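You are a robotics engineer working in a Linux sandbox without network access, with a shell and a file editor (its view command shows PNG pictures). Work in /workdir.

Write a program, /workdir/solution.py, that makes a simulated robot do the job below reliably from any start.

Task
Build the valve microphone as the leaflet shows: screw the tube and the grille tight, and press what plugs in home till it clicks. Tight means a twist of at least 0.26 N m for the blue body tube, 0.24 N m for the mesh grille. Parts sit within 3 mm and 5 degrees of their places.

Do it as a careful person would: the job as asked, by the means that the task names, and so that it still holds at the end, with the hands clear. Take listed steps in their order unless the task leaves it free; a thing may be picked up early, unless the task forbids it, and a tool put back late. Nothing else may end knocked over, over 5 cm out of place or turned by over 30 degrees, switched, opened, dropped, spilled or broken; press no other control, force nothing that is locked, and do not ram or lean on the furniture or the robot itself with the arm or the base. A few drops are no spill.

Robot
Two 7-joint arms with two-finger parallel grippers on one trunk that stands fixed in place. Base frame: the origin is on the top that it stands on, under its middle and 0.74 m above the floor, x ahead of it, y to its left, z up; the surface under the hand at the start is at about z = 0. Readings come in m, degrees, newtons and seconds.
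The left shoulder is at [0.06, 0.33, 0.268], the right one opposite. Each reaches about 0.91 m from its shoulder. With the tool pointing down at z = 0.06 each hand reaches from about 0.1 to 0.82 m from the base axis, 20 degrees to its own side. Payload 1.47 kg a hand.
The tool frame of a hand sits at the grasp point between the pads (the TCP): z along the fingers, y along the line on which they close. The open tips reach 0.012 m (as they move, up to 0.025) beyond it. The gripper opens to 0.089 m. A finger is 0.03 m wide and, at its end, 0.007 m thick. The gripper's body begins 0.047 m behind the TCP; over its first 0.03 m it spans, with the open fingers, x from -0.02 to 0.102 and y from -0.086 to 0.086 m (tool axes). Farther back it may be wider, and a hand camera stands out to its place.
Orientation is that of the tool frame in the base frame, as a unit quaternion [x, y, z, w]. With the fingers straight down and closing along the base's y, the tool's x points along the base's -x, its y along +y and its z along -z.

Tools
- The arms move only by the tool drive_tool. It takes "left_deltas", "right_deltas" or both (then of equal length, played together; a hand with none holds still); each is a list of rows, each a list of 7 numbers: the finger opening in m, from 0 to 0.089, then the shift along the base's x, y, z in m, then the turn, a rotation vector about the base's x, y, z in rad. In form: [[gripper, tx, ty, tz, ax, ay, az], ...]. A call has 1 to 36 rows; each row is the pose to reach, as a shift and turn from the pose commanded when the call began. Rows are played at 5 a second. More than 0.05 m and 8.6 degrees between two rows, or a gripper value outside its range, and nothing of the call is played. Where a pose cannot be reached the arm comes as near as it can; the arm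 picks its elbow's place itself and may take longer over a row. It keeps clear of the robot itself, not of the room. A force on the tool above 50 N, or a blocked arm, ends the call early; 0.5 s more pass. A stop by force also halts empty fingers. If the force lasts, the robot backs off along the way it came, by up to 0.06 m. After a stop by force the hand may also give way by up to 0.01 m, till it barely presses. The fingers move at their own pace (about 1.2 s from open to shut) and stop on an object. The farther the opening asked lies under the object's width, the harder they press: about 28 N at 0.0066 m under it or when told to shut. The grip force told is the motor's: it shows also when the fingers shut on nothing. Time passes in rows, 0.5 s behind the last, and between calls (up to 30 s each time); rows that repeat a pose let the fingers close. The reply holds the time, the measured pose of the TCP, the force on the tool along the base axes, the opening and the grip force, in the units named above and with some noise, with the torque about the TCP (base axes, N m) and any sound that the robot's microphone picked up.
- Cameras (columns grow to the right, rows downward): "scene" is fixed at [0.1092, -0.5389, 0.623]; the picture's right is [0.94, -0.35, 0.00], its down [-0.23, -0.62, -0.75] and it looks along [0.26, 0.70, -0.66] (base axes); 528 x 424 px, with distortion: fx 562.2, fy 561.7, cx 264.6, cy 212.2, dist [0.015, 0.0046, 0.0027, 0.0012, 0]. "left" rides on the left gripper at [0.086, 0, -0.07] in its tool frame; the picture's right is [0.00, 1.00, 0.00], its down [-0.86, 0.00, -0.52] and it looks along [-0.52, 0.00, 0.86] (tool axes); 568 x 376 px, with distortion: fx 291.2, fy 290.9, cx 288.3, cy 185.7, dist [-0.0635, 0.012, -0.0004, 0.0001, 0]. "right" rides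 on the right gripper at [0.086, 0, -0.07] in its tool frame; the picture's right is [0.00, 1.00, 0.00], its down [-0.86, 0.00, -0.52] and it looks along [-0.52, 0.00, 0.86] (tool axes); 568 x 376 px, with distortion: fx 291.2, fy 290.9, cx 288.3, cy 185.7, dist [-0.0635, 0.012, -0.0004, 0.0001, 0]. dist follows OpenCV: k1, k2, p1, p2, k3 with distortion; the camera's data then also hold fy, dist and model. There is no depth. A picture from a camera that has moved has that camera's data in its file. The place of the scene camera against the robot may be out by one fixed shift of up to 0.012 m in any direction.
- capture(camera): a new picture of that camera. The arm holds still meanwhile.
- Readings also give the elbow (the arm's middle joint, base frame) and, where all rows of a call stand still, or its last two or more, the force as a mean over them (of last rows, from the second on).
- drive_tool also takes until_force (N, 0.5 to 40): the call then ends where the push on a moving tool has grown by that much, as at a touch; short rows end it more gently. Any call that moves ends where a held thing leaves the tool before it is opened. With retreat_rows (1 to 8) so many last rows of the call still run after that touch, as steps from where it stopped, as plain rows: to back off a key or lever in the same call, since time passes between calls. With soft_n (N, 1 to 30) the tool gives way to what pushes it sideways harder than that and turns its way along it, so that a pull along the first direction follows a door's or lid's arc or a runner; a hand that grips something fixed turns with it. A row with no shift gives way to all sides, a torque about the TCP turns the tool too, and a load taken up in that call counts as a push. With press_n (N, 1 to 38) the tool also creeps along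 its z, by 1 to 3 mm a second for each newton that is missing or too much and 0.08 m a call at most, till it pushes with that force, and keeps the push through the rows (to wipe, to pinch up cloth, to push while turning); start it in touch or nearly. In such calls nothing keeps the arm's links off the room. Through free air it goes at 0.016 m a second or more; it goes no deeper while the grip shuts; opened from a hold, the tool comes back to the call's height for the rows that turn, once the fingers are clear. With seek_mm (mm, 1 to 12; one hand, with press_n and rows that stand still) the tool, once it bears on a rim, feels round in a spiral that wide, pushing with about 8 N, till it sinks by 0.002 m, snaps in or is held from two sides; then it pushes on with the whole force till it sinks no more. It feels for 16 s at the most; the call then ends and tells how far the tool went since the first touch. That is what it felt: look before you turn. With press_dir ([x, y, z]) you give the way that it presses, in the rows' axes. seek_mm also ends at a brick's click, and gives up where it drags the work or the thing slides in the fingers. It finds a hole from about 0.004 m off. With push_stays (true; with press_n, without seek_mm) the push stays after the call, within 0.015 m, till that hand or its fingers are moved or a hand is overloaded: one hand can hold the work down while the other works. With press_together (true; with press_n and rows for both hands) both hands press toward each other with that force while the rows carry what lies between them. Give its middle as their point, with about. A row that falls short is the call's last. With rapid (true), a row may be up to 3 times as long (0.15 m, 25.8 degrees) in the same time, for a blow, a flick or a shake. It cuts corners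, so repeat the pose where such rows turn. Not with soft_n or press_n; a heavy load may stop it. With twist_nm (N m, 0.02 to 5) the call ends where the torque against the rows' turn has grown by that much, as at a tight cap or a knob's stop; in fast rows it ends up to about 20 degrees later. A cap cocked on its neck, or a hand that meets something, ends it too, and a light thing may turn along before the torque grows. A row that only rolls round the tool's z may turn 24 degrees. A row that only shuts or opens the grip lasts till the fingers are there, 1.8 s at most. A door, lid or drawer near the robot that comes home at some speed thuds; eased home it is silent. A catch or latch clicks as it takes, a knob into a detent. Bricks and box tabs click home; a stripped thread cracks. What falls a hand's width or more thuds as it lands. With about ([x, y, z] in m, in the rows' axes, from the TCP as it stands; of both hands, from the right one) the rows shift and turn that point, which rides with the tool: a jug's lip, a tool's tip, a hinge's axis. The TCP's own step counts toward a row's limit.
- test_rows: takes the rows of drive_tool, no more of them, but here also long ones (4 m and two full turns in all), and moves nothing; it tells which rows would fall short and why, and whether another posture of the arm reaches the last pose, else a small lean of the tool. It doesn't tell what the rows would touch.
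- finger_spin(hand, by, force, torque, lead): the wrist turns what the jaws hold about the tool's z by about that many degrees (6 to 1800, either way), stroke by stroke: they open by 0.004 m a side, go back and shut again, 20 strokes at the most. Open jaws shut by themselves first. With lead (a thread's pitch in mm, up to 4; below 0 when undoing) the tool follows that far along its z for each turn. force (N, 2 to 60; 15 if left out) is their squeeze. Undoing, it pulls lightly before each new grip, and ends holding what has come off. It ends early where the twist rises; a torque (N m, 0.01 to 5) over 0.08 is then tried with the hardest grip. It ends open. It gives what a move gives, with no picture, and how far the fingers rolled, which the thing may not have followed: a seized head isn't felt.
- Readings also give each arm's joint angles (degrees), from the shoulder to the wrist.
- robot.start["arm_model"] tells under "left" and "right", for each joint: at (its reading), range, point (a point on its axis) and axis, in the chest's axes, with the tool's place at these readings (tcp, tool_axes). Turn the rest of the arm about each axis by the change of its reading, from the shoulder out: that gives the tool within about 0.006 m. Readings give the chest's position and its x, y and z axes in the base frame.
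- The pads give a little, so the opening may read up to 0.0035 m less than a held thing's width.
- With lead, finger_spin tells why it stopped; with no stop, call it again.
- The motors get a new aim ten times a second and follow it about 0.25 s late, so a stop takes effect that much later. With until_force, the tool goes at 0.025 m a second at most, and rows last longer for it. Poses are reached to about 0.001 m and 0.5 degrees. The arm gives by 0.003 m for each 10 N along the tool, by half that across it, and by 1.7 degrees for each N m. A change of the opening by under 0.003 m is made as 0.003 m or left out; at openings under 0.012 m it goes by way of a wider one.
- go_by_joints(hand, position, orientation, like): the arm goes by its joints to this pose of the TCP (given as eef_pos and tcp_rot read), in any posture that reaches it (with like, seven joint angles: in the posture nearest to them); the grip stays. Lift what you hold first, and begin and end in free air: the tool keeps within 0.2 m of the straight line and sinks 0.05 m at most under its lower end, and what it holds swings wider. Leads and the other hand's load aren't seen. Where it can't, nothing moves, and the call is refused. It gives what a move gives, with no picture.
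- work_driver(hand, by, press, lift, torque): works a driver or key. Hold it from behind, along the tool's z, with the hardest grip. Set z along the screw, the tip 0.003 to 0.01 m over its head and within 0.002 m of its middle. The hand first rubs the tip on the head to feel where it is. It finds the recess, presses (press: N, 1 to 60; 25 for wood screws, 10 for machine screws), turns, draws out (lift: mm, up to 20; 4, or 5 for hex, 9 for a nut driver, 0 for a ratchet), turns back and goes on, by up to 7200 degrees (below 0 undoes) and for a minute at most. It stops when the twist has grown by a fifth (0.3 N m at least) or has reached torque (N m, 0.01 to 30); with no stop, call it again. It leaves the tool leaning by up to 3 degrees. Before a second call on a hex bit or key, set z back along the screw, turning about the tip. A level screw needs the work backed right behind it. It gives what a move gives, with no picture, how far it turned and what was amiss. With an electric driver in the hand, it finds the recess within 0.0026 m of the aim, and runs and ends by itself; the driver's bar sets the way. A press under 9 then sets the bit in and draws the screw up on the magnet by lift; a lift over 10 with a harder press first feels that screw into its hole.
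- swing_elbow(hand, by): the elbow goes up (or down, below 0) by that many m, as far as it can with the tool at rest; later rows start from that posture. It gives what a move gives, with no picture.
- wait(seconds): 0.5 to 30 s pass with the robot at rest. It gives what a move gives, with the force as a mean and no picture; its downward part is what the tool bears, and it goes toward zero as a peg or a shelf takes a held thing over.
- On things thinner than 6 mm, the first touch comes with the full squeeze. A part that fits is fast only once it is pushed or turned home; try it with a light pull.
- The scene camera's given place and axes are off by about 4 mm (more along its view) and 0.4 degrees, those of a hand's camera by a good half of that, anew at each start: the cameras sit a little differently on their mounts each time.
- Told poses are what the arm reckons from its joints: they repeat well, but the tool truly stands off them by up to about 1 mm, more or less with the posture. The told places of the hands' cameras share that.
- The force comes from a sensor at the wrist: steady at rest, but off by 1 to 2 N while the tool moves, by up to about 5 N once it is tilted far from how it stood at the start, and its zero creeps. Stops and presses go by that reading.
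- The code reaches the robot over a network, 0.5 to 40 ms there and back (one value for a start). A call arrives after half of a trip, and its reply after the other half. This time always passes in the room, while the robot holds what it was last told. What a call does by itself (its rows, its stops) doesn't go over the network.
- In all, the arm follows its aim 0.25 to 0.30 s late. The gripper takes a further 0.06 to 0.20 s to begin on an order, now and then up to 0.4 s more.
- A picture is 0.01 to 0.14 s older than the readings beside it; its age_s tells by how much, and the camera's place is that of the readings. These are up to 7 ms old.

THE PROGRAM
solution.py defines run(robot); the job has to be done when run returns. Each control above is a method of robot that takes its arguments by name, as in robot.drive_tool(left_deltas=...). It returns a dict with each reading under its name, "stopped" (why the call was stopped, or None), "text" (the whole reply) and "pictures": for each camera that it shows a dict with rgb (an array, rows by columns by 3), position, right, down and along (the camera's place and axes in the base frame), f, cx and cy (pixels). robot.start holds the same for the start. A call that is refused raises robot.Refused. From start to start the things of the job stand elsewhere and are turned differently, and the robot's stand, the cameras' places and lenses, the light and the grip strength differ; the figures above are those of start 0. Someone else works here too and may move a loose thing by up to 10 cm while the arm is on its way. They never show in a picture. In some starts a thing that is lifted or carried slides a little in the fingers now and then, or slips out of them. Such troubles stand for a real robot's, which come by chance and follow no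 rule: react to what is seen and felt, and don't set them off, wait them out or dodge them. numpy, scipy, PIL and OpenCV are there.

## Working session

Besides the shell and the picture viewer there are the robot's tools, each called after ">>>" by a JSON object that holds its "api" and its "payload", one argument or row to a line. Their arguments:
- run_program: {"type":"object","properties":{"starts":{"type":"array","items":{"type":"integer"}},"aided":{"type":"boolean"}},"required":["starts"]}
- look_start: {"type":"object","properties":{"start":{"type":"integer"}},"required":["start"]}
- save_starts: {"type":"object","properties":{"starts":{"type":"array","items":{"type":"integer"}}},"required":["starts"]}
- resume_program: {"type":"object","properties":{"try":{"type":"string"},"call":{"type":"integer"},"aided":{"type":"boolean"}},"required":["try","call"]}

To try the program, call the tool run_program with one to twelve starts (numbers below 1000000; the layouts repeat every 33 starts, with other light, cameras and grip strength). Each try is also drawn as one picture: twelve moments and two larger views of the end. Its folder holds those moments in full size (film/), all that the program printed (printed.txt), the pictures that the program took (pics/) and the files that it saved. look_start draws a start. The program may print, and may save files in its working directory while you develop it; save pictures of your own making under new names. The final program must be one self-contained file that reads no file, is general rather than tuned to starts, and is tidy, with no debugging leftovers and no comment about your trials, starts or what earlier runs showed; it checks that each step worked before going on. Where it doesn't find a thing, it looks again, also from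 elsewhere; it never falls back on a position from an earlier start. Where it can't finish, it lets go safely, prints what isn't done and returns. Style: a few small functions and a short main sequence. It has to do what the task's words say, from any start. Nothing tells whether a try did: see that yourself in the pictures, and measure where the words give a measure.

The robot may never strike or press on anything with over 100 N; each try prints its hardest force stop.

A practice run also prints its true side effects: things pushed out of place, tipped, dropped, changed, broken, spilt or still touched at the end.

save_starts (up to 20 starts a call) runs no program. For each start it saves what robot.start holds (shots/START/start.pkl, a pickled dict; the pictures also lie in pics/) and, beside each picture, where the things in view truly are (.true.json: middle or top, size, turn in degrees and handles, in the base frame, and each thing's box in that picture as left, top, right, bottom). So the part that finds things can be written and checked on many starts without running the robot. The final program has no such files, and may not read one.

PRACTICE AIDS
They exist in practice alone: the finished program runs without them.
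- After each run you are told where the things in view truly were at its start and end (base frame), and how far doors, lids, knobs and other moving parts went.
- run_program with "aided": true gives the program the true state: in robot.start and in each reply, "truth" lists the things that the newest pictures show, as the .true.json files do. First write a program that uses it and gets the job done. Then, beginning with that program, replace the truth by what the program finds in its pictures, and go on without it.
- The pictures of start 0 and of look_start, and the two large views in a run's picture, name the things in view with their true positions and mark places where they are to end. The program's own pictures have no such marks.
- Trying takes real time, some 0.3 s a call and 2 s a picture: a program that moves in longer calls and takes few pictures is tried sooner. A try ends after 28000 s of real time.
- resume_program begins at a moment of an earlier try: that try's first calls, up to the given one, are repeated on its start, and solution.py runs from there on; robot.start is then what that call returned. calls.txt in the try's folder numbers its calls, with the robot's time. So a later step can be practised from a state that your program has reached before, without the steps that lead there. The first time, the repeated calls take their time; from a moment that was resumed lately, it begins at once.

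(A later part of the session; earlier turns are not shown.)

```bash
cd /workdir && ls && wc -l src/*.py tail.py e1.py
```

```text
build.py
crop.py
devlib.py
dims.py
e1.py
e2.py
edit.py
found7.pkl
grid.py
learn.py
lg.sh
mic.py
mk.sh
mont.py
mounts.pkl
ortho.py
paint7.pkl
pics
poses7.pkl
runs
shots
solution.py
src
start0
t1.py
t10.py
t11.py
t12.py
t13.py
t14.py
t15.py
t16.py
t17.py
t18.py
t2.py
t20.py
t21.py
t22.py
t23.py
t24.py
t25.py
t3.py
t4.py
t5.py
t6.py
t7.py
t8.py
t9.py
tail.py
truthlib.py
v
   12 src/00_head.py
  168 src/10_geometry.py
   29 src/15_paints.py
   58 src/20_parts.py
  217 src/30_vision.py
  152 src/40_finding.py
  173 src/50_robot.py
   97 src/55_grips.py
  149 src/60_bench.py
  146 src/70_taking.py
   69 src/80_fitting.py
   89 tail.py
   48 e1.py
 1407 total
```

```bash
cd /workdir && cat src/00_head.py src/10_geometry.py src/15_paints.py src/20_parts.py
```

```text
"""Builds the valve microphone of the leaflet."""
from collections import namedtuple
from copy import copy
from functools import cache
from itertools import product

import cv2
import numpy as np
from numpy.linalg import inv, norm
from scipy.spatial import KDTree
from scipy.spatial.transform import Rotation

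# ---------------------------------------------------------------- geometry

MM = 0.001
EYE = np.eye(4)
UP = EYE[2, :3]


def shift(x=0.0, y=0.0, z=0.0):
    T = np.eye(4)
    T[:3, 3] = x, y, z
    return T


def turn(axis, degrees):
    T = np.eye(4)
    T[:3, :3] = cv2.Rodrigues(EYE["xyz".index(axis), :3] * np.radians(degrees))[0]
    return T


def frame(position, z, x):
    """The pose at this position whose z is given and whose x lies as near as can be to x."""
    z = unit(z)
    x = unit(x - z * np.dot(x, z))
    T = shift(*position)
    T[:3, :3] = np.c_[x, np.cross(z, x), z]
    return T


def nudge(T, step):
    """T shifted by step[:3] and turned about its own origin by step[3:], both in the outer axes."""
    out = shift(*(T[:3, 3] + step[:3]))
    out[:3, :3] = cv2.Rodrigues(np.array(step[3:], float))[0] @ T[:3, :3]
    return out


def step_between(A, B):
    """The step with which nudge takes A to B."""
    return np.r_[B[:3, 3] - A[:3, 3], Rotation.from_matrix(B[:3, :3] @ A[:3, :3].T).as_rotvec()]


def apply(T, points):
    return points @ np.swapaxes(T[..., :3, :3], -1, -2) + T[..., None, :3, 3]


def unit(v):
    return np.asarray(v) / (norm(v, axis=-1, keepdims=True) + 1e-12)


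Shape = namedtuple("Shape", "paint pose half bore round taper rims")


def rod(paint, diameter, z0, z1, bore=0, top=None, at=(0, 0), axes=EYE, rims=(-1, 1)):
    """A cylinder, tube or cone along z, in mm."""
    top = diameter if top is None else top
    r = (diameter + top) / 4
    return Shape(paint, axes @ shift(*np.r_[at, (z0 + z1) / 2] * MM), np.array([r, r, (z1 - z0) / 2]) * MM,
                 np.array([bore, bore]) * MM / 2, True, (top - diameter) / 2 / (z1 - z0), rims)


def bar(paint, wx, wy, z0, z1, bore=(0, 0), at=(0, 0), axes=EYE, rims=(-1, 1)):
    """A box or a rectangular tube along z, in mm."""
    return Shape(paint, axes @ shift(*np.r_[at, (z0 + z1) / 2] * MM), np.array([wx, wy, z1 - z0]) * MM / 2,
                 np.array(bore) * MM / 2, False, 0.0, rims)


def placed(shapes, T):
    return [s._replace(pose=T @ s.pose) for s in shapes]


class Solid:
    """A union of shapes that tells distances and what it hides."""

    def __init__(self, shapes):
        back = np.array([inv(s.pose) for s in shapes], np.float32)
        self.axes = back[:, :3, :3].transpose(1, 0, 2).reshape(-1, 3)
        self.origin = back[:, :3, 3].T.reshape(-1, 1)
        self.half = np.array([s.half for s in shapes], np.float32).T[..., None]
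        self.bore = np.array([s.bore if s.bore[0] else (-1, -1) for s in shapes], np.float32).T[..., None]
        self.round = np.array([[s.round] for s in shapes])
        self.taper = np.array([[s.taper] for s in shapes], np.float32)

    def distance(self, points):
        """Signed distance of each point (any leading shape) to the nearest shape."""
        flat = points.reshape(-1, 3).astype(np.float32)
        out = np.concatenate([self._distance(flat[i:i + 4000]) for i in range(0, max(len(flat), 1), 4000)])
        return out.reshape(points.shape[:-1])

    def _distance(self, points):
        x, y, z = (self.axes @ points.T + self.origin).reshape(3, len(self.round), -1)
        radius = np.sqrt(x * x + y * y)
        x = np.where(self.round, radius, np.abs(x))
        y = np.where(self.round, 0, np.abs(y))
        dx, dy, dz = x - self.half[0] - self.taper * z, y - self.half[1], np.abs(z) - self.half[2]
        dx = np.maximum(dx, np.minimum(self.bore[0] - x, self.bore[1] - y))
        outside = np.sqrt(np.maximum(dx, 0) ** 2 + np.maximum(dy, 0) ** 2 + np.maximum(dz, 0) ** 2)
        return (outside + np.minimum(np.maximum(np.maximum(dx, dy), dz), 0)).min(0)

    def hides(self, points, eye):
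        """Which points can't be seen from the eye."""
        ray, length = unit(eye - points), norm(eye - points, axis=1)
        travel, hidden = np.full(len(points), 0.0004), np.zeros(len(points), bool)
        live = np.arange(len(points))
        while len(live):
            d = self.distance(points[live] + ray[live] * travel[live, None])
            hidden[live] = d < -0.0001
            travel[live] += np.maximum(d, 0) + 0.0004 + 0.03 * np.minimum(travel, length - travel)[live]
            live = live[~hidden[live] & (travel[live] < length[live] - 0.015)]
        return hidden


def loop(half, is_round, spacing):
    """Points round a circle or a rectangle in the plane z = 0, and their outward normals."""
    if is_round:
        a = np.linspace(0, 2 * np.pi, max(12, int(2 * np.pi * half[0] / spacing)), endpoint=False)
        normals = np.c_[np.cos(a), np.sin(a), 0 * a]
        return normals * half[0], normals
    points, normals = [], []
    for k, sign in product((0, 1), (-1, 1)):
        along = spread(half[1 - k], spacing)[:, None] * EYE[1 - k, :3]
        points.append(along + sign * half[k] * EYE[k, :3])
        normals.append(np.tile(sign * EYE[k, :3], (len(along), 1)))
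    return np.concatenate(points), np.concatenate(normals)


def spread(half, spacing):
    n = max(1, round(2 * half / spacing))
    return (np.arange(n) + 0.5) * 2 * half / n - half


def outline(shape, eye, spacing):
    """Points on a shape's edges and silhouette, with the edge's direction and the way into the shape."""
    up, half, lines = EYE[2, :3], shape.half, []
    for end in shape.rims:
        walls = [(half[:2] + shape.taper * end * half[2], 1)] + [(shape.bore, -1)] * bool(shape.bore[0])
        for size, side in walls:
            points, normals = loop(size, shape.round, spacing)
            lines.append((points + end * half[2] * up, np.cross(up, normals), -side * normals - end * up))
    z = spread(half[2], spacing)[:, None]
    if shape.round:
        e = apply(inv(shape.pose), eye[None])[0]
        cosine = (half[0] + shape.taper * e[2]) / (np.hypot(e[0], e[1]) + 1e-9)
        angles = np.arctan2(e[1], e[0]) + np.array([-1, 1]) * np.arccos(cosine) if abs(cosine) < 1 else []
        corners = [half[0] * np.array([np.cos(a), np.sin(a), 0]) for a in angles]
    else:
        corners = [np.array([i * half[0], j * half[1], 0]) for i, j in product((-1, 1), repeat=2)]
    for corner in corners:
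        way, one = up + shape.taper * unit(corner), np.ones_like(z)
        lines.append((corner + z * way, one * way, -one * unit(corner)))
    if not lines:
        return np.zeros((3, 0, 3))
    points, way, inward = (np.concatenate(x) for x in zip(*lines))
    return np.array([apply(shape.pose, points), way @ shape.pose[:3, :3].T, inward @ shape.pose[:3, :3].T])


def skin(shape, spacing):
    """Points spread evenly over a shape's outer surface."""
    half, patches = shape.half, []
    for z in spread(half[2], spacing):
        patches.append(loop(half[:2] + shape.taper * z, shape.round, spacing)[0] + [0, 0, z])
    for end in (-1, 1):
        size = half[:2] + shape.taper * end * half[2]
        grid = np.array(list(product(spread(size[0], spacing), spread(size[1], spacing), [end * half[2]])))
        r = norm(grid[:, :2], axis=1)
        on = (r < size[0]) & (r >= shape.bore[0]) if shape.round else (np.abs(grid[:, :2]) >= shape.bore).any(1)
        patches.append(grid[on])
    return apply(shape.pose, np.concatenate(patches))




# ---------------------------------------------------------------- colours

WOOD = [0.26, 0.39, 4.8]
# Each paint is a mixture of tones: share, mean colour and its spread, all in hundredths.
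PAINTS = {
    "wood": [[53, 27, 38, 477, 2, 3, 25], [41, 23, 32, 500, 2, 3, 19], [6, 32, 45, 430, 3, 3, 32]],
    "beige": [[91, 18, 35, 502, 2, 2, 19], [9, 21, 38, 457, 2, 2, 24]],
    "purple": [[97, 19, -20, 468, 2, 2, 20], [3, 22, -17, 424, 3, 3, 33]],
    "slate": [[88, 6, 5, 428, 4, 5, 36], [12, 18, 22, 397, 6, 8, 51]],
    "steel": [[64, 13, 14, 428, 6, 8, 46], [26, 6, 9, 503, 5, 6, 38], [9, 24, 28, 399, 6, 8, 52]],
    "red": [[69, 84, 29, 415, 22, 9, 47], [31, 47, 13, 476, 22, 6, 31]],
    "black": [[56, 10, 7, 412, 5, 8, 47], [44, 19, 5, 357, 6, 18, 43]],
    "white": [[66, 6, 11, 523, 4, 6, 29], [34, 15, 25, 444, 6, 8, 34]],
    "brass": [[49, 10, 27, 497, 5, 10, 36], [42, 23, 52, 457, 7, 18, 45], [9, 38, 72, 419, 7, 31, 31]],
    "copper": [[41, 56, 64, 449, 6, 7, 29], [40, 66, 80, 422, 5, 9, 24], [19, 41, 50, 465, 6, 7, 43]],
    "gold": [[51, 36, 87, 434, 8, 23, 36], [49, 23, 62, 490, 7, 15, 27]],
    "glass": [[63, 18, 26, 454, 4, 6, 33], [37, 10, 13, 462, 5, 6, 28]],
    "core": [[100, 11, 16, 449, 6, 9, 32]],
    "green": [[45, -86, 60, 426, 16, 6, 26], [28, -43, 43, 449, 14, 10, 29], [27, -7, 39, 487, 12, 24, 38]],
    "rubber": [[83, 58, 52, 464, 9, 8, 29], [17, 79, 82, 403, 8, 13, 38]],
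    "blue": [[56, -45, -19, 441, 10, 5, 26], [31, -10, -8, 428, 11, 10, 40], [13, 13, 18, 407, 7, 10, 41]],
    "ivory": [[62, 9, 14, 511, 5, 8, 31], [38, 18, 5, 432, 5, 12, 36]],
    "foil": [[43, 28, 96, 461, 5, 13, 35], [42, 7, 55, 527, 7, 20, 19], [16, 29, 30, 422, 10, 18, 40]],
    "mesh": [[71, 13, 12, 436, 5, 7, 32], [29, 22, 29, 414, 4, 7, 33]],
}


# ---------------------------------------------------------------- the things

FACING = turn("y", 90)

SHAPES = {
    "base": [rod("slate", 150, 0, 11.8), rod("steel", 40, 12, 20, top=24, rims=()), rod("black", 20, 20, 32, rims=()),
             rod("steel", 30, 32, 46, top=50, rims=()), rod("steel", 53, 46, 62, rims=(1,)),
             rod("steel", 44.7, 62, 77.6, rims=(-1,)), rod("red", 11.2, 77.6, 84, 6.3, at=(-9.85, 9.1)),
             rod("black", 13.4, 77.6, 84, 8.7, at=(-11.3, -7.6)), rod("white", 15.5, 77.6, 84, 10.3, at=(12.65, 0)),
             bar("brass", 7.4, 35.8, 77.6, 84, (2.4, 30.6)), bar("steel", 15, 20.9, 11.8, 35.3, (8.2, 14.1), at=(56.6, 0))],
    "beige board": [bar("beige", 210, 210, 0, 9), bar("wood", 16, 40, 9, 21, at=(50, -60))]
    + [rod("wood", bore + 11, 9, 15, bore, at=(-60, y)) for bore, y in ((10.4, 60), (6.4, -7), (8.4, -67))],
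    "purple board": [bar("wood", 210, 250, 0, 8.5), bar("purple", 198, 238, 8, 9, rims=(1,)),
                     bar("wood", 14.6, 20.8, 9, 33, (8.4, 14.4), at=(60, 8)), rod("wood", 4.8, 9, 16, at=(-60, -5))],
    "tube": [rod("blue", 51.8, 0, 80, 45.4), rod("steel", 46.4, 80, 96, 38.8)],
    "pop screen": [bar("black", 14.6, 20.6, 0, 24, (8.4, 14.4)), rod("black", 81, -3.5, 3.5, axes=shift(z=0.0645) @ FACING)],
    "post": [bar("steel", 7.8, 13.9, 0, 125)],
    "grille": [rod("steel", 54.2, 0, 13.5, 46.9), rod("mesh", 53, 13.5, 46, rims=()), rod("mesh", 53, 46, 55, top=50, rims=()),
               rod("mesh", 50, 55, 62, top=38.6, rims=()), rod("mesh", 38.6, 62, 66, top=14, rims=())],
    "circuit board": [bar("green", 1.6, 30, 0, 76), bar("white", 11.6, 22, 74.6, 88.6), rod("gold", 4.8, 88.6, 96)],
    "rubber ring": [rod("rubber", 55, 0, 6.5, 46)],
    "brass ring": [rod("brass", 56.4, 0, 6.4, 47.2)],
    "capsule": [rod("black", 11.8, 0, 10), rod("ivory", 32, -6, 6, axes=shift(z=0.025) @ FACING),
                rod("foil", 24.7, -6.1, 6.1, axes=shift(z=0.025) @ FACING)],
    "capacitor": [rod("gold", 6, 0, 6.6), rod("red", 10.5, 6.6, 42.6)],
    "transformer": [rod("gold", 8, 0, 6.5), rod("copper", 13.9, 6.5, 28.5)],
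    "valve": [rod("gold", 10, 0, 6.5), rod("white", 16, 6.5, 15.5), rod("glass", 16, 15.5, 47, rims=(1,)),
              rod("glass", 16, 47, 54, top=7, rims=()), rod("core", 10.5, 15.5, 42, rims=())],
}

HOLDERS = {"valve": ("beige board", -60, 60), "capacitor": ("beige board", -60, -7), "transformer": ("beige board", -60, -67),
           "circuit board": ("beige board", 50, -60), "capsule": ("purple board", -60, -5), "post": ("purple board", 60, 8),
           "pop screen": ("purple board", 60, -75)}


def finger_tip(opening):
    """How far beyond the TCP the finger tips stand; they swing on links of 55 mm."""
    return np.sqrt(0.055 ** 2 - (opening / 2 - 0.009) ** 2) - 0.030


def fingers(opening, rounding=1.7):
    """The two finger tips, as short as their rounded corners make them look, then the thicker parts behind them."""
    w, tip = opening / 2 / MM, finger_tip(opening) / MM
    slabs = ((29.4, 0.1, 7.6, 40, rounding), (33, 3, 13, 40, 14), (34, 3, 37, 70, 36))
    return [bar("black", wide, outer - inner, tip - back, tip - front, at=(0, side * (w + (inner + outer) / 2)), rims=(1,))
            for wide, inner, outer, back, front in slabs for side in (-1, 1)]


def gripper(opening):
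    w, tip = opening / 2 / MM, finger_tip(opening) / MM
    return fingers(opening, 0) + [bar("black", 40, 2 * w + 96, tip - 85, tip - 72), bar("black", 42, 104, -70, -47),
                               bar("black", 76, 104, -150, -70), bar("black", 26, 36, -120, -80, at=(-46, 0)),
                               bar("black", 26, 44, -96, -66, at=(91, 0)), bar("black", 60, 30, -128, -88, at=(62, 0))]


CAMERA = frame([0.0857, 0, -0.0711], [-0.517, 0, 0.856], [0, 1, 0])
```

```bash
cd /workdir && cat src/30_vision.py src/40_finding.py
```

```text
# ---------------------------------------------------------------- seeing

SWELL = 0.3  # pixels by which all of a thing's edges may seem to lie farther out or in


def colours(rgb):
    """Redness, yellowness and lightness of each pixel, all as logarithms."""
    return np.log(rgb + np.float32(8)) @ np.float32([[1, 0, 1 / 3], [-1, 1, 1 / 3], [0, -1, 1 / 3]])


def colour_cast(picture):
    """The camera's cast in this light, as a factor for each channel, judged by the table's wood."""
    seen = colours(picture["rgb"]).reshape(-1, 3)
    wood = seen[(np.abs(seen - WOOD) < [0.14, 0.18, 0.7]).all(1)]
    red, yellow, _ = np.median(np.r_[wood, [WOOD] * 500], axis=0) - WOOD
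    return np.exp([red, 0, -yellow])


class View:
    """A hand camera's picture, with the place that it was taken from."""

    def __init__(self, picture, pose, fingers, cast):
        self.pose, self.fingers = pose, fingers
        self.focal = np.array([picture["f"], picture["fy"]])
        self.centre = np.array([picture["cx"], picture["cy"]])
        self.dist = picture["dist"]
        self.rgb = cv2.GaussianBlur(picture["rgb"].astype(np.float32), (0, 0), 0.6) / np.float32(cast)
        self.size = np.array(self.rgb.shape[1::-1])
        self.colours = colours(self.rgb)
        self.grounds = {paint: self._density(paint) for paint in ("wood", "beige", "purple")}
        self.strange = 0.01 + 0.1 * self._density("steel")
        self.blind = self.covered(fingers)
        self.maps = {}

    def pixels(self, points):
        """Pixels of points given in the camera's axes."""
        depth = np.maximum(points[..., 2], 0.001)
        x, y = np.clip(points[..., 0] / depth, -1.5, 1.5), np.clip(points[..., 1] / depth, -1.5, 1.5)
        r2 = x * x + y * y
        k1, k2, p1, p2, _ = self.dist
        scale = 1 + r2 * (k1 + k2 * r2) + 2 * (p2 * x + p1 * y)
        (fx, fy), (cx, cy) = self.focal.tolist(), self.centre.tolist()
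        return np.stack([cx + fx * (x * scale + p2 * r2), cy + fy * (y * scale + p1 * r2)], axis=-1)

    def project(self, points):
        return self.pixels(apply(inv(self.pose).astype(points.dtype), points))

    def ground(self, pixels, z):
        """The points at height z that these pixels show."""
        xy = (np.asarray(pixels, float) - self.centre) / self.focal
        xy = cv2.undistortPoints(xy.reshape(-1, 1, 2), np.eye(3), np.array(self.dist))[:, 0]
        rays = np.c_[xy, np.ones(len(xy))] @ self.pose[:3, :3].T
        return self.pose[:3, 3] + rays * (z - self.pose[2, 3]) / np.minimum(rays[:, 2:], -0.05)

    def shows(self, pixels, margin=2):
        return ((pixels > margin) & (pixels < self.size - 1 - margin)).all(-1)

    def covered(self, shapes):
        """The pixels that these shapes cover, and the picture's border."""
        mask = np.ones(self.size[::-1], np.uint8)
        mask[1:-1, 1:-1] = 0
        for shape in shapes:
            points = apply(inv(self.pose), skin(shape, shape.half.max() / 5))
            if (points[:, 2] > 0.02).sum() > 2:
                hull = cv2.convexHull(np.int32(np.rint(self.pixels(points[points[:, 2] > 0.02]))))
                cv2.polylines(cv2.fillConvexPoly(mask, hull, 1), [hull], True, 1, 4)
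        return mask > 0

    def without(self, shapes):
        """The same view, blind where these shapes stand."""
        view = copy(self)
        view.blind = self.blind | self.covered(shapes)
        return view

    def _density(self, paint):
        total = 0
        for share, *tone in np.float32(PAINTS[paint]) / 100:
            mean, sd = np.reshape(tone, (2, 3))
            total = total + share / sd.prod() / 16 * np.exp(-0.5 * np.square((self.colours - mean) / sd) @ np.ones(3, np.float32))
        return total

    def likeness(self, paint):
        """For each pixel, from 0 to 1, how much more it looks like this paint than like the table or a board."""
        if paint not in self.maps:
            density = self._density(paint)
            self.maps[paint] = density / (density + self.strange + sum(d for p, d in self.grounds.items() if p != paint))
        return self.maps[paint]


def sample(image, pixels):
    flat = pixels.reshape(-1, pixels.shape[-2], 2).astype(np.float32)
    values = cv2.remap(image, flat, None, cv2.INTER_LINEAR, borderMode=cv2.BORDER_REPLICATE)
    return values.reshape(pixels.shape[:-1] + image.shape[2:])


class Sight:
    """The edges that some shapes should show in one view, and the picture's contrast across them."""

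    def __init__(self, view, shapes, to_camera, screen, reach):
        eye = inv(to_camera)[:3, 3]
        spacings = [4 * norm(s.pose[:3, 3] - eye) / view.focal[0] * max(1, s.half.max() / 0.03) for s in shapes]
        lines = [outline(s, eye, spacing) for s, spacing in zip(shapes, spacings)]
        owner = np.repeat(np.arange(len(shapes)), [line.shape[1] for line in lines])
        points, way, inward = np.concatenate(lines, axis=1)
        at, ahead, inside = (view.pixels(apply(to_camera, points + 1e-4 * d)) for d in (0, way, inward))
        keep = view.shows(at, 3)
        opaque = [s for s in shapes + placed(screen, inv(to_camera) @ inv(view.pose)) if s.paint != "glass"]
        keep[keep] = ~Solid(opaque).hides(points[keep], eye)
        along = unit(ahead - at)[keep]
        normal = along @ [[0, 1], [-1, 0]]
        self.view, self.points, self.at, self.owner = view, points[keep], at[keep], owner[keep]
        self.normal = normal * np.where((normal * (inside - at)[keep]).sum(1) > 0, -1, 1)[:, None]
        self.offsets = np.arange(-reach, reach + 0.1, 0.5)
        self.contrast = np.zeros((0, len(self.offsets)))
        if keep.any():
            self.contrast = self._contrast([s.paint for s in shapes], along)

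    def _contrast(self, paints, along):
        offsets = np.arange(self.offsets[0] - 4, self.offsets[-1] + 4.1, 0.5)
        line = self.at[:, None] + offsets[:, None] * self.normal[:, None]
        strip = line + np.array([-1.2, 0, 1.2])[:, None, None, None] * along[:, None]
        rgb = sample(self.view.rgb, strip).mean(0)[:, 6:-6]
        change, level = rgb[:, 4:] - rgb[:, :-4], (rgb[:, 4:] + rgb[:, :-4]) / 2 + 10
        shading = unit(level) * (change * unit(level)).sum(2, keepdims=True)
        contrast = norm(2.5 * (change - shading) + shading, axis=2) / (cv2.blur(norm(level, axis=2), (9, 1)) + 30)
        for k in np.unique(self.owner):
            like = cv2.blur(sample(self.view.likeness(paints[k]), strip[:, self.owner == k]).mean(0), (5, 1))
            within, beyond = 0.3 + 0.7 * like[:, 4:-12], 1 - 0.7 * like[:, 14:-2]
            contrast[self.owner == k] *= within * beyond / beyond.max(1, keepdims=True)
        return contrast

    def slide(self, to_camera):
        """How many pixels each edge point has moved outward if the shapes stand at this pose."""
        return ((self.view.pixels(apply(to_camera, self.points)) - self.at) * self.normal).sum(1)


def align(targets, doubt, reaches=(8, 3, 2), ties=None):
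    """Fits unknowns of the given standard deviations so that edges lie where the pictures show them.

    Each target is (view, shapes, a function from the unknowns to the shapes' pose in the camera, other shapes
    in the way); ties(unknowns) should come near zero too. Returns the unknowns and each target's share of edges found."""
    doubt = np.asarray(doubt, float)
    x, identity = np.zeros(len(doubt)), np.eye(len(doubt))
    for reach in reaches:
        sights = [Sight(view, shapes, pose(x * doubt), screen, reach + 1) for view, shapes, pose, screen in targets]
        contrast = np.concatenate([s.contrast for s in sights])
        if len(contrast) < 6:
            return x * doubt, np.zeros(len(targets))
        owner = np.repeat(np.eye(len(targets)), [len(s.at) for s in sights], axis=0)
        J = np.concatenate([np.array([s.slide(t[2]((x + 0.01 * e) * doubt)) for e in identity]).T / 0.01
                            for s, t in zip(sights, targets)])
        step = np.r_[best_overlap(J, contrast, x, reach) if reach > 3 else 0 * x, np.zeros(len(targets))]
        J = np.c_[J, SWELL * owner]
        slack, K = np.zeros(1), np.zeros((1, len(step)))
        if ties and reach <= 3:
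            slack = ties(x * doubt)
            K = np.array([(ties((x + 0.05 * e) * doubt) - slack) / 0.05 for e in identity] + [0 * slack] * len(targets)).T
        for blur in (1.5, 1.0, 0.7, 0.7):
            offset, strength = nearest_edges(contrast, sights[0].offsets, J @ step, blur)
            weight, hold = strength / (1 + ((offset - J @ step) / blur) ** 2) ** 2, 1 / (1 + ((slack + K @ step) / 4) ** 2)
            step = np.linalg.solve(J.T * weight @ J + K.T * hold @ K + np.eye(len(step)),
                                   J.T @ (weight * offset) - K.T @ (hold * slack) - np.r_[x, np.zeros(len(targets))])
        x = x + step[:len(x)]
    return x * doubt, (strength * np.exp(-(offset - J @ step) ** 2 / 1.5)) @ owner / (owner.sum(0) + 6 / len(targets))


def best_overlap(J, contrast, x, reach):
    """A random search for the step that lays the most edge points on contrast."""
    random = np.random.default_rng(0)
    rows = random.permutation(len(J))[:400]
    table = cv2.GaussianBlur(contrast[rows] / (contrast[rows] + 0.15), (7, 1), 1.5)
    table[:, [0, -1]] = np.median(table, axis=1, keepdims=True)
    J, middle = J[rows], table.shape[1] // 2
    gains, ways = np.linalg.eigh(J.T @ J / len(J))
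    scale = ways * np.minimum(1.2, 0.4 * reach / np.sqrt(np.abs(gains) + 1e-9))
    steps = np.zeros((1, len(x)))
    for width, keep in ((1, 40), (0.4, 20), (0.2, 8), (0.1, 1)):
        parents = steps[random.integers(len(steps), size=1000)]
        steps = np.r_[steps, parents + width * random.normal(size=parents.shape) @ scale.T]
        columns = np.clip(np.rint(2 * steps @ J.T).astype(int) + middle, 0, 2 * middle)
        merit = table[np.arange(len(J)), columns].mean(1) - 0.002 * ((x + steps) ** 2).sum(1)
        steps = steps[np.argsort(-merit)[:keep]]
    return steps[0]


def nearest_edges(contrast, offsets, expected, blur):
    """For each edge point the offset of the best peak of contrast near the expected one, and its strength."""
    left, middle, right = contrast[:, :-2], contrast[:, 1:-1], contrast[:, 2:]
    peaks = offsets[1:-1] + 0.25 * np.clip((left - right) / np.minimum(left - 2 * middle + right, -1e-9), -1, 1)
    strength = np.where((middle >= left) & (middle > right), middle ** 2 / (middle ** 2 + 0.1 ** 2), 0)
    best = (strength * np.exp(-0.5 * ((peaks - expected[:, None]) / (1.5 * blur)) ** 2)).argmax(1)
    rows = np.arange(len(best))
    return peaks[rows, best], strength[rows, best]


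def fit(shapes, T, views, doubt, others=(), reaches=(8, 3, 2), ties=None):
    """The pose near T at which the shapes match the views, and the share of their edges found.

    The doubt holds three shifts in mm and three turns in degrees along the shapes' own axes."""
    pivot = shift(*middle_of(shapes))

    def moved(x):
        return T @ nudge(pivot, x) @ inv(pivot)

    targets = [(v, shapes, lambda x, back=inv(v.pose): back @ moved(x), v.fingers + list(others)) for v in views]
    x, found = align(targets, spans(doubt), reaches, ties and (lambda x: ties(moved(x))))
    return moved(x), found @ found / (found.sum() + 1e-9)


def spans(*doubts):
    return np.concatenate([np.r_[np.array(d[:3]) * MM, np.radians(d[3:])] for d in doubts]) + 1e-7


def middle_of(shapes):
    return np.average([s.pose[:3, 3] for s in shapes], axis=0, weights=[s.half.prod() for s in shapes])




# ---------------------------------------------------------------- finding things

RANDOM = np.random.default_rng(0)
TABLE = np.array([[0.10, -0.66], [0.56, 0.72]])
FLAT = ("beige board", "purple board", "base")


@cache
def surface(name):
    """Points on a thing's outside, and for each the number of the shape that it lies on."""
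    shapes = SHAPES[name]
    patches = [skin(s, max(0.0015, s.half.max() / 12)) for s in shapes]
    points, owner = np.concatenate(patches), np.repeat(np.arange(len(shapes)), [len(p) for p in patches])
    outside = Solid(shapes).distance(points) > -0.00005
    return points[outside], owner[outside]


@cache
def resting(name, way):
    """The pose of a thing that stands (way 0), lies (1) or stands on its head (2) with its middle over the origin."""
    T = turn("y", 90 * way)
    points = apply(T, surface(name)[0])
    return shift(*-(points.min(0) + points.max(0))[:2] / 2, -points[:, 2].min()) @ T


@cache
def probes(name, way):
    """Pairs of a point that shows on a resting thing and a point in the air beside it, and the shapes that they belong to."""
    T = resting(name, way)
    points, owner = apply(T, surface(name)[0]), surface(name)[1]
    seen = ~Solid(placed(SHAPES[name], T)).hides(points, RANDOM.normal([0, 0, 0.4], 0.12, points.shape))
    area = np.array([max(0.0015, s.half.max() / 12) ** 2 for s in SHAPES[name]]) * np.bincount(owner[seen], minlength=owner.max() + 1)
    weight = seen * np.sqrt(area)[owner] / np.bincount(owner, seen).clip(1)[owner]
    on = RANDOM.choice(len(points), 90, p=weight / weight.sum())
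    on[:8] = RANDOM.choice(np.flatnonzero(seen & (owner == area.argmax())), 8)
    painted = np.flatnonzero(np.array([s.paint != "wood" for s in SHAPES[name]])[owner])
    around = RANDOM.uniform(points.min(0) - 0.01, points.max(0) + 0.01, (20000, 3))
    gap, nearest = KDTree(points[painted, :2]).query(around[:, :2])
    around[:, 2] = np.minimum(points[painted[nearest], 2], points[seen, 2].mean())
    beside = np.flatnonzero((np.abs(gap - 0.0065) < 0.003) & (Solid(placed(SHAPES[name], T)).distance(around) > 0.001))[:90]
    return apply(inv(T), np.stack([points[on], around[beside]], axis=1)), np.c_[owner[on], owner[painted[nearest[beside]]]]


def colour_match(name, way, poses, views, count=None):
    """For each pose, from -1 to 1: how much more the thing's paints show on it than beside it."""
    points, owner = (x[:count] for x in probes(name, way))
    points = apply(poses.astype(np.float32), np.float32(points).reshape(-1, 3))
    total, seen, least = np.zeros((3,) + points.shape[:2], np.float32)
    for view in views:
        column, row = np.moveaxis(np.clip(view.project(points) + 0.5, 0, view.size - 1).astype(int), -1, 0)
        like = np.array([view.likeness(s.paint) for s in SHAPES[name]])[owner.ravel(), row, column]
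        shown = ~view.blind[row, column]
        total, seen, least = total + like * shown, seen + shown, np.maximum(least, (1 - like) * shown)
    on, beside = (total - 0.5 * seen) / np.maximum(seen, 1), least - 0.5 * (seen > 0)
    return on[:, ::2].mean(1) + beside[:, 1::2].mean(1) * (count is None or count > 2)


def guesses(name, way, views, area):
    """The few poses in this area at which a resting thing best suits the colours, found by a narrowing random search."""
    loose = name not in FLAT
    size = np.ptp(surface(name)[0], axis=0).max()
    spread = np.array([0.002 + size / 20, 0.002 + size / 20, 0.003 * loose, 0.3, 0.12 * loose, 0.12 * loose])

    def poses(x):
        T = np.tile(EYE, (len(x), 1, 1))
        T[:, :3, :3], T[:, :3, 3] = Rotation.from_euler("ZYX", x[:, 3:]).as_matrix(), x[:, :3]
        return T @ resting(name, way)

    def best(x, keep, count=None):
        merit = colour_match(name, way, poses(x), views, count) - ((x[:, 2] - 0.005 * loose) / 0.045) ** 2 - 0.3 * (x[:, 4:] ** 2).sum(1)
        merit += 0.04 * np.cos(x[:, 3]) * name.endswith("board") * (not loose)
        return x[np.argsort(-merit)[:keep]]

    def thinned(x, apart, keep):
        close = norm(x[:, None, :2] - x[:, :2], axis=2) < apart
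        return x[np.tril(close, -1).sum(1) < keep]

    count = int(np.ptp(area, axis=0).prod() * (3e5 if loose else 3e4)) + 2000
    x = RANDOM.uniform(np.r_[area[0], 0, 0, 0, 0], np.r_[area[1], 0.009 * loose, 2 * np.pi, 0, 0], (count, 6))
    x = best(best(best(x, count // 6, 2), count // 60 + 200, 10), 300)
    for width in (1.2, 1, 1, 0.7, 0.5, 0.4, 0.25):
        x = thinned(x, 0.03, 8)[:40]
        young = np.repeat(x, 16, axis=0)
        young += width * spread * RANDOM.normal(size=young.shape)
        young[::4, 3] += RANDOM.integers(1, 4, len(young) // 4) * np.pi / 2 * (width > 0.4)
        x = best(np.r_[x, young], 300)
    return poses(thinned(x, 0.03, 1)[:3])


def ways(name):
    return (0,) if name in FLAT or "ring" in name else (0, 1, 2) if name in ("tube", "grille") else (0, 1)


def way_of(T):
    return int(np.round(np.arccos(np.clip(T[2, 2], -1, 1)) / (np.pi / 2)))


def shapes_of(poses, but=()):
    return [s for name, T in poses.items() if name not in but for s in placed(SHAPES[name], T)]


def holder(name, known):
    """The pose of a part that stands in its holder, if it has one on a known board."""
    board, x, y = HOLDERS.get(name, (None, 0, 0))
    return known[board] @ shift(x * MM, y * MM, 0.009) if board in known else None


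def settle(name, T, views, known):
    """Fits a thing that rests near T, among the known ones, to the views. Gives its pose and a merit from 0 to 1."""
    views = [v for v in views if v.shows(v.project(apply(T, middle_of(SHAPES[name])[None])), -20)[0]]
    others, stand = shapes_of(known, [name]), holder(name, known)
    if not views:
        return T, 0.0
    if name in FLAT:
        T, found = fit(SHAPES[name], T, views, (4, 4, 0.3, 0, 0, 6), tall(others))
    elif stand is not None and way_of(T) == 0 and norm((T - stand)[:3, 3]) < 0.007:
        board = placed(SHAPES[HOLDERS[name][0]], inv(stand) @ known[HOLDERS[name][0]])
        stand, _ = fit(SHAPES[name] + board, stand, views, (1.5, 1.5, 0.5, 0, 0, 0.5), tall(others), (5, 3))
        T, found = fit(SHAPES[name], stand, views, (0.5, 0.5, 0.3, 0.7, 0.7, 3), tall(others), (3, 2))
        return T, 2 * colour_match(name, 0, T[None], views)[0] * np.sqrt(found)
    else:
        T, found = fit(SHAPES[name], T, views, (3, 3, 3, 6, 6, 6), tall(others), ties=support(name, T, others))
    return T, np.sqrt(max(colour_match(name, way_of(T), T[None], views)[0], 0) * found) - 0.15 * (stand is not None and way_of(T) == 0)


def support(name, T, others):
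    """A function of a thing's pose that is zero where the thing touches something on every side of its middle."""
    points = surface(name)[0]
    offsets = (points - middle_of(SHAPES[name])) @ T[:3, :3].T
    level = frame([0, 0, 0], UP, T[:3, 2] + 0.1 * T[:3, 0])[:3, :2]
    sides = np.r_[level.T, -level.T] @ offsets.T > -0.002
    solid = Solid(list(others) + [bar("wood", 4000, 4000, -50, 0)])

    def gaps(pose):
        return np.where(sides, solid.distance(apply(pose, points)), 1).min(1) / 0.0006

    return gaps


def tall(shapes):
    return [s for s in shapes if s.pose[2, 3] + s.half.max() * (s.half[2] > 0.006) > 0.025]


def search(name, views, known, area=TABLE):
    """Candidates (pose, merit) for a thing that rests in this area or in its holder, the best first."""
    views = [view.without(tall(shapes_of(known, [name]))) for view in views]
    options = [(colour_match(name, way, T[None], views)[0], T) for way in ways(name) for T in guesses(name, way, views, area)]
    options.sort(key=lambda option: -option[0])
    poses = [T for match, T in options[:4] if match > options[0][0] - 0.25] + [holder(name, known)]
    return sorted((settle(name, T, views, known) for T in poses if T is not None), key=lambda result: -result[1])
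```

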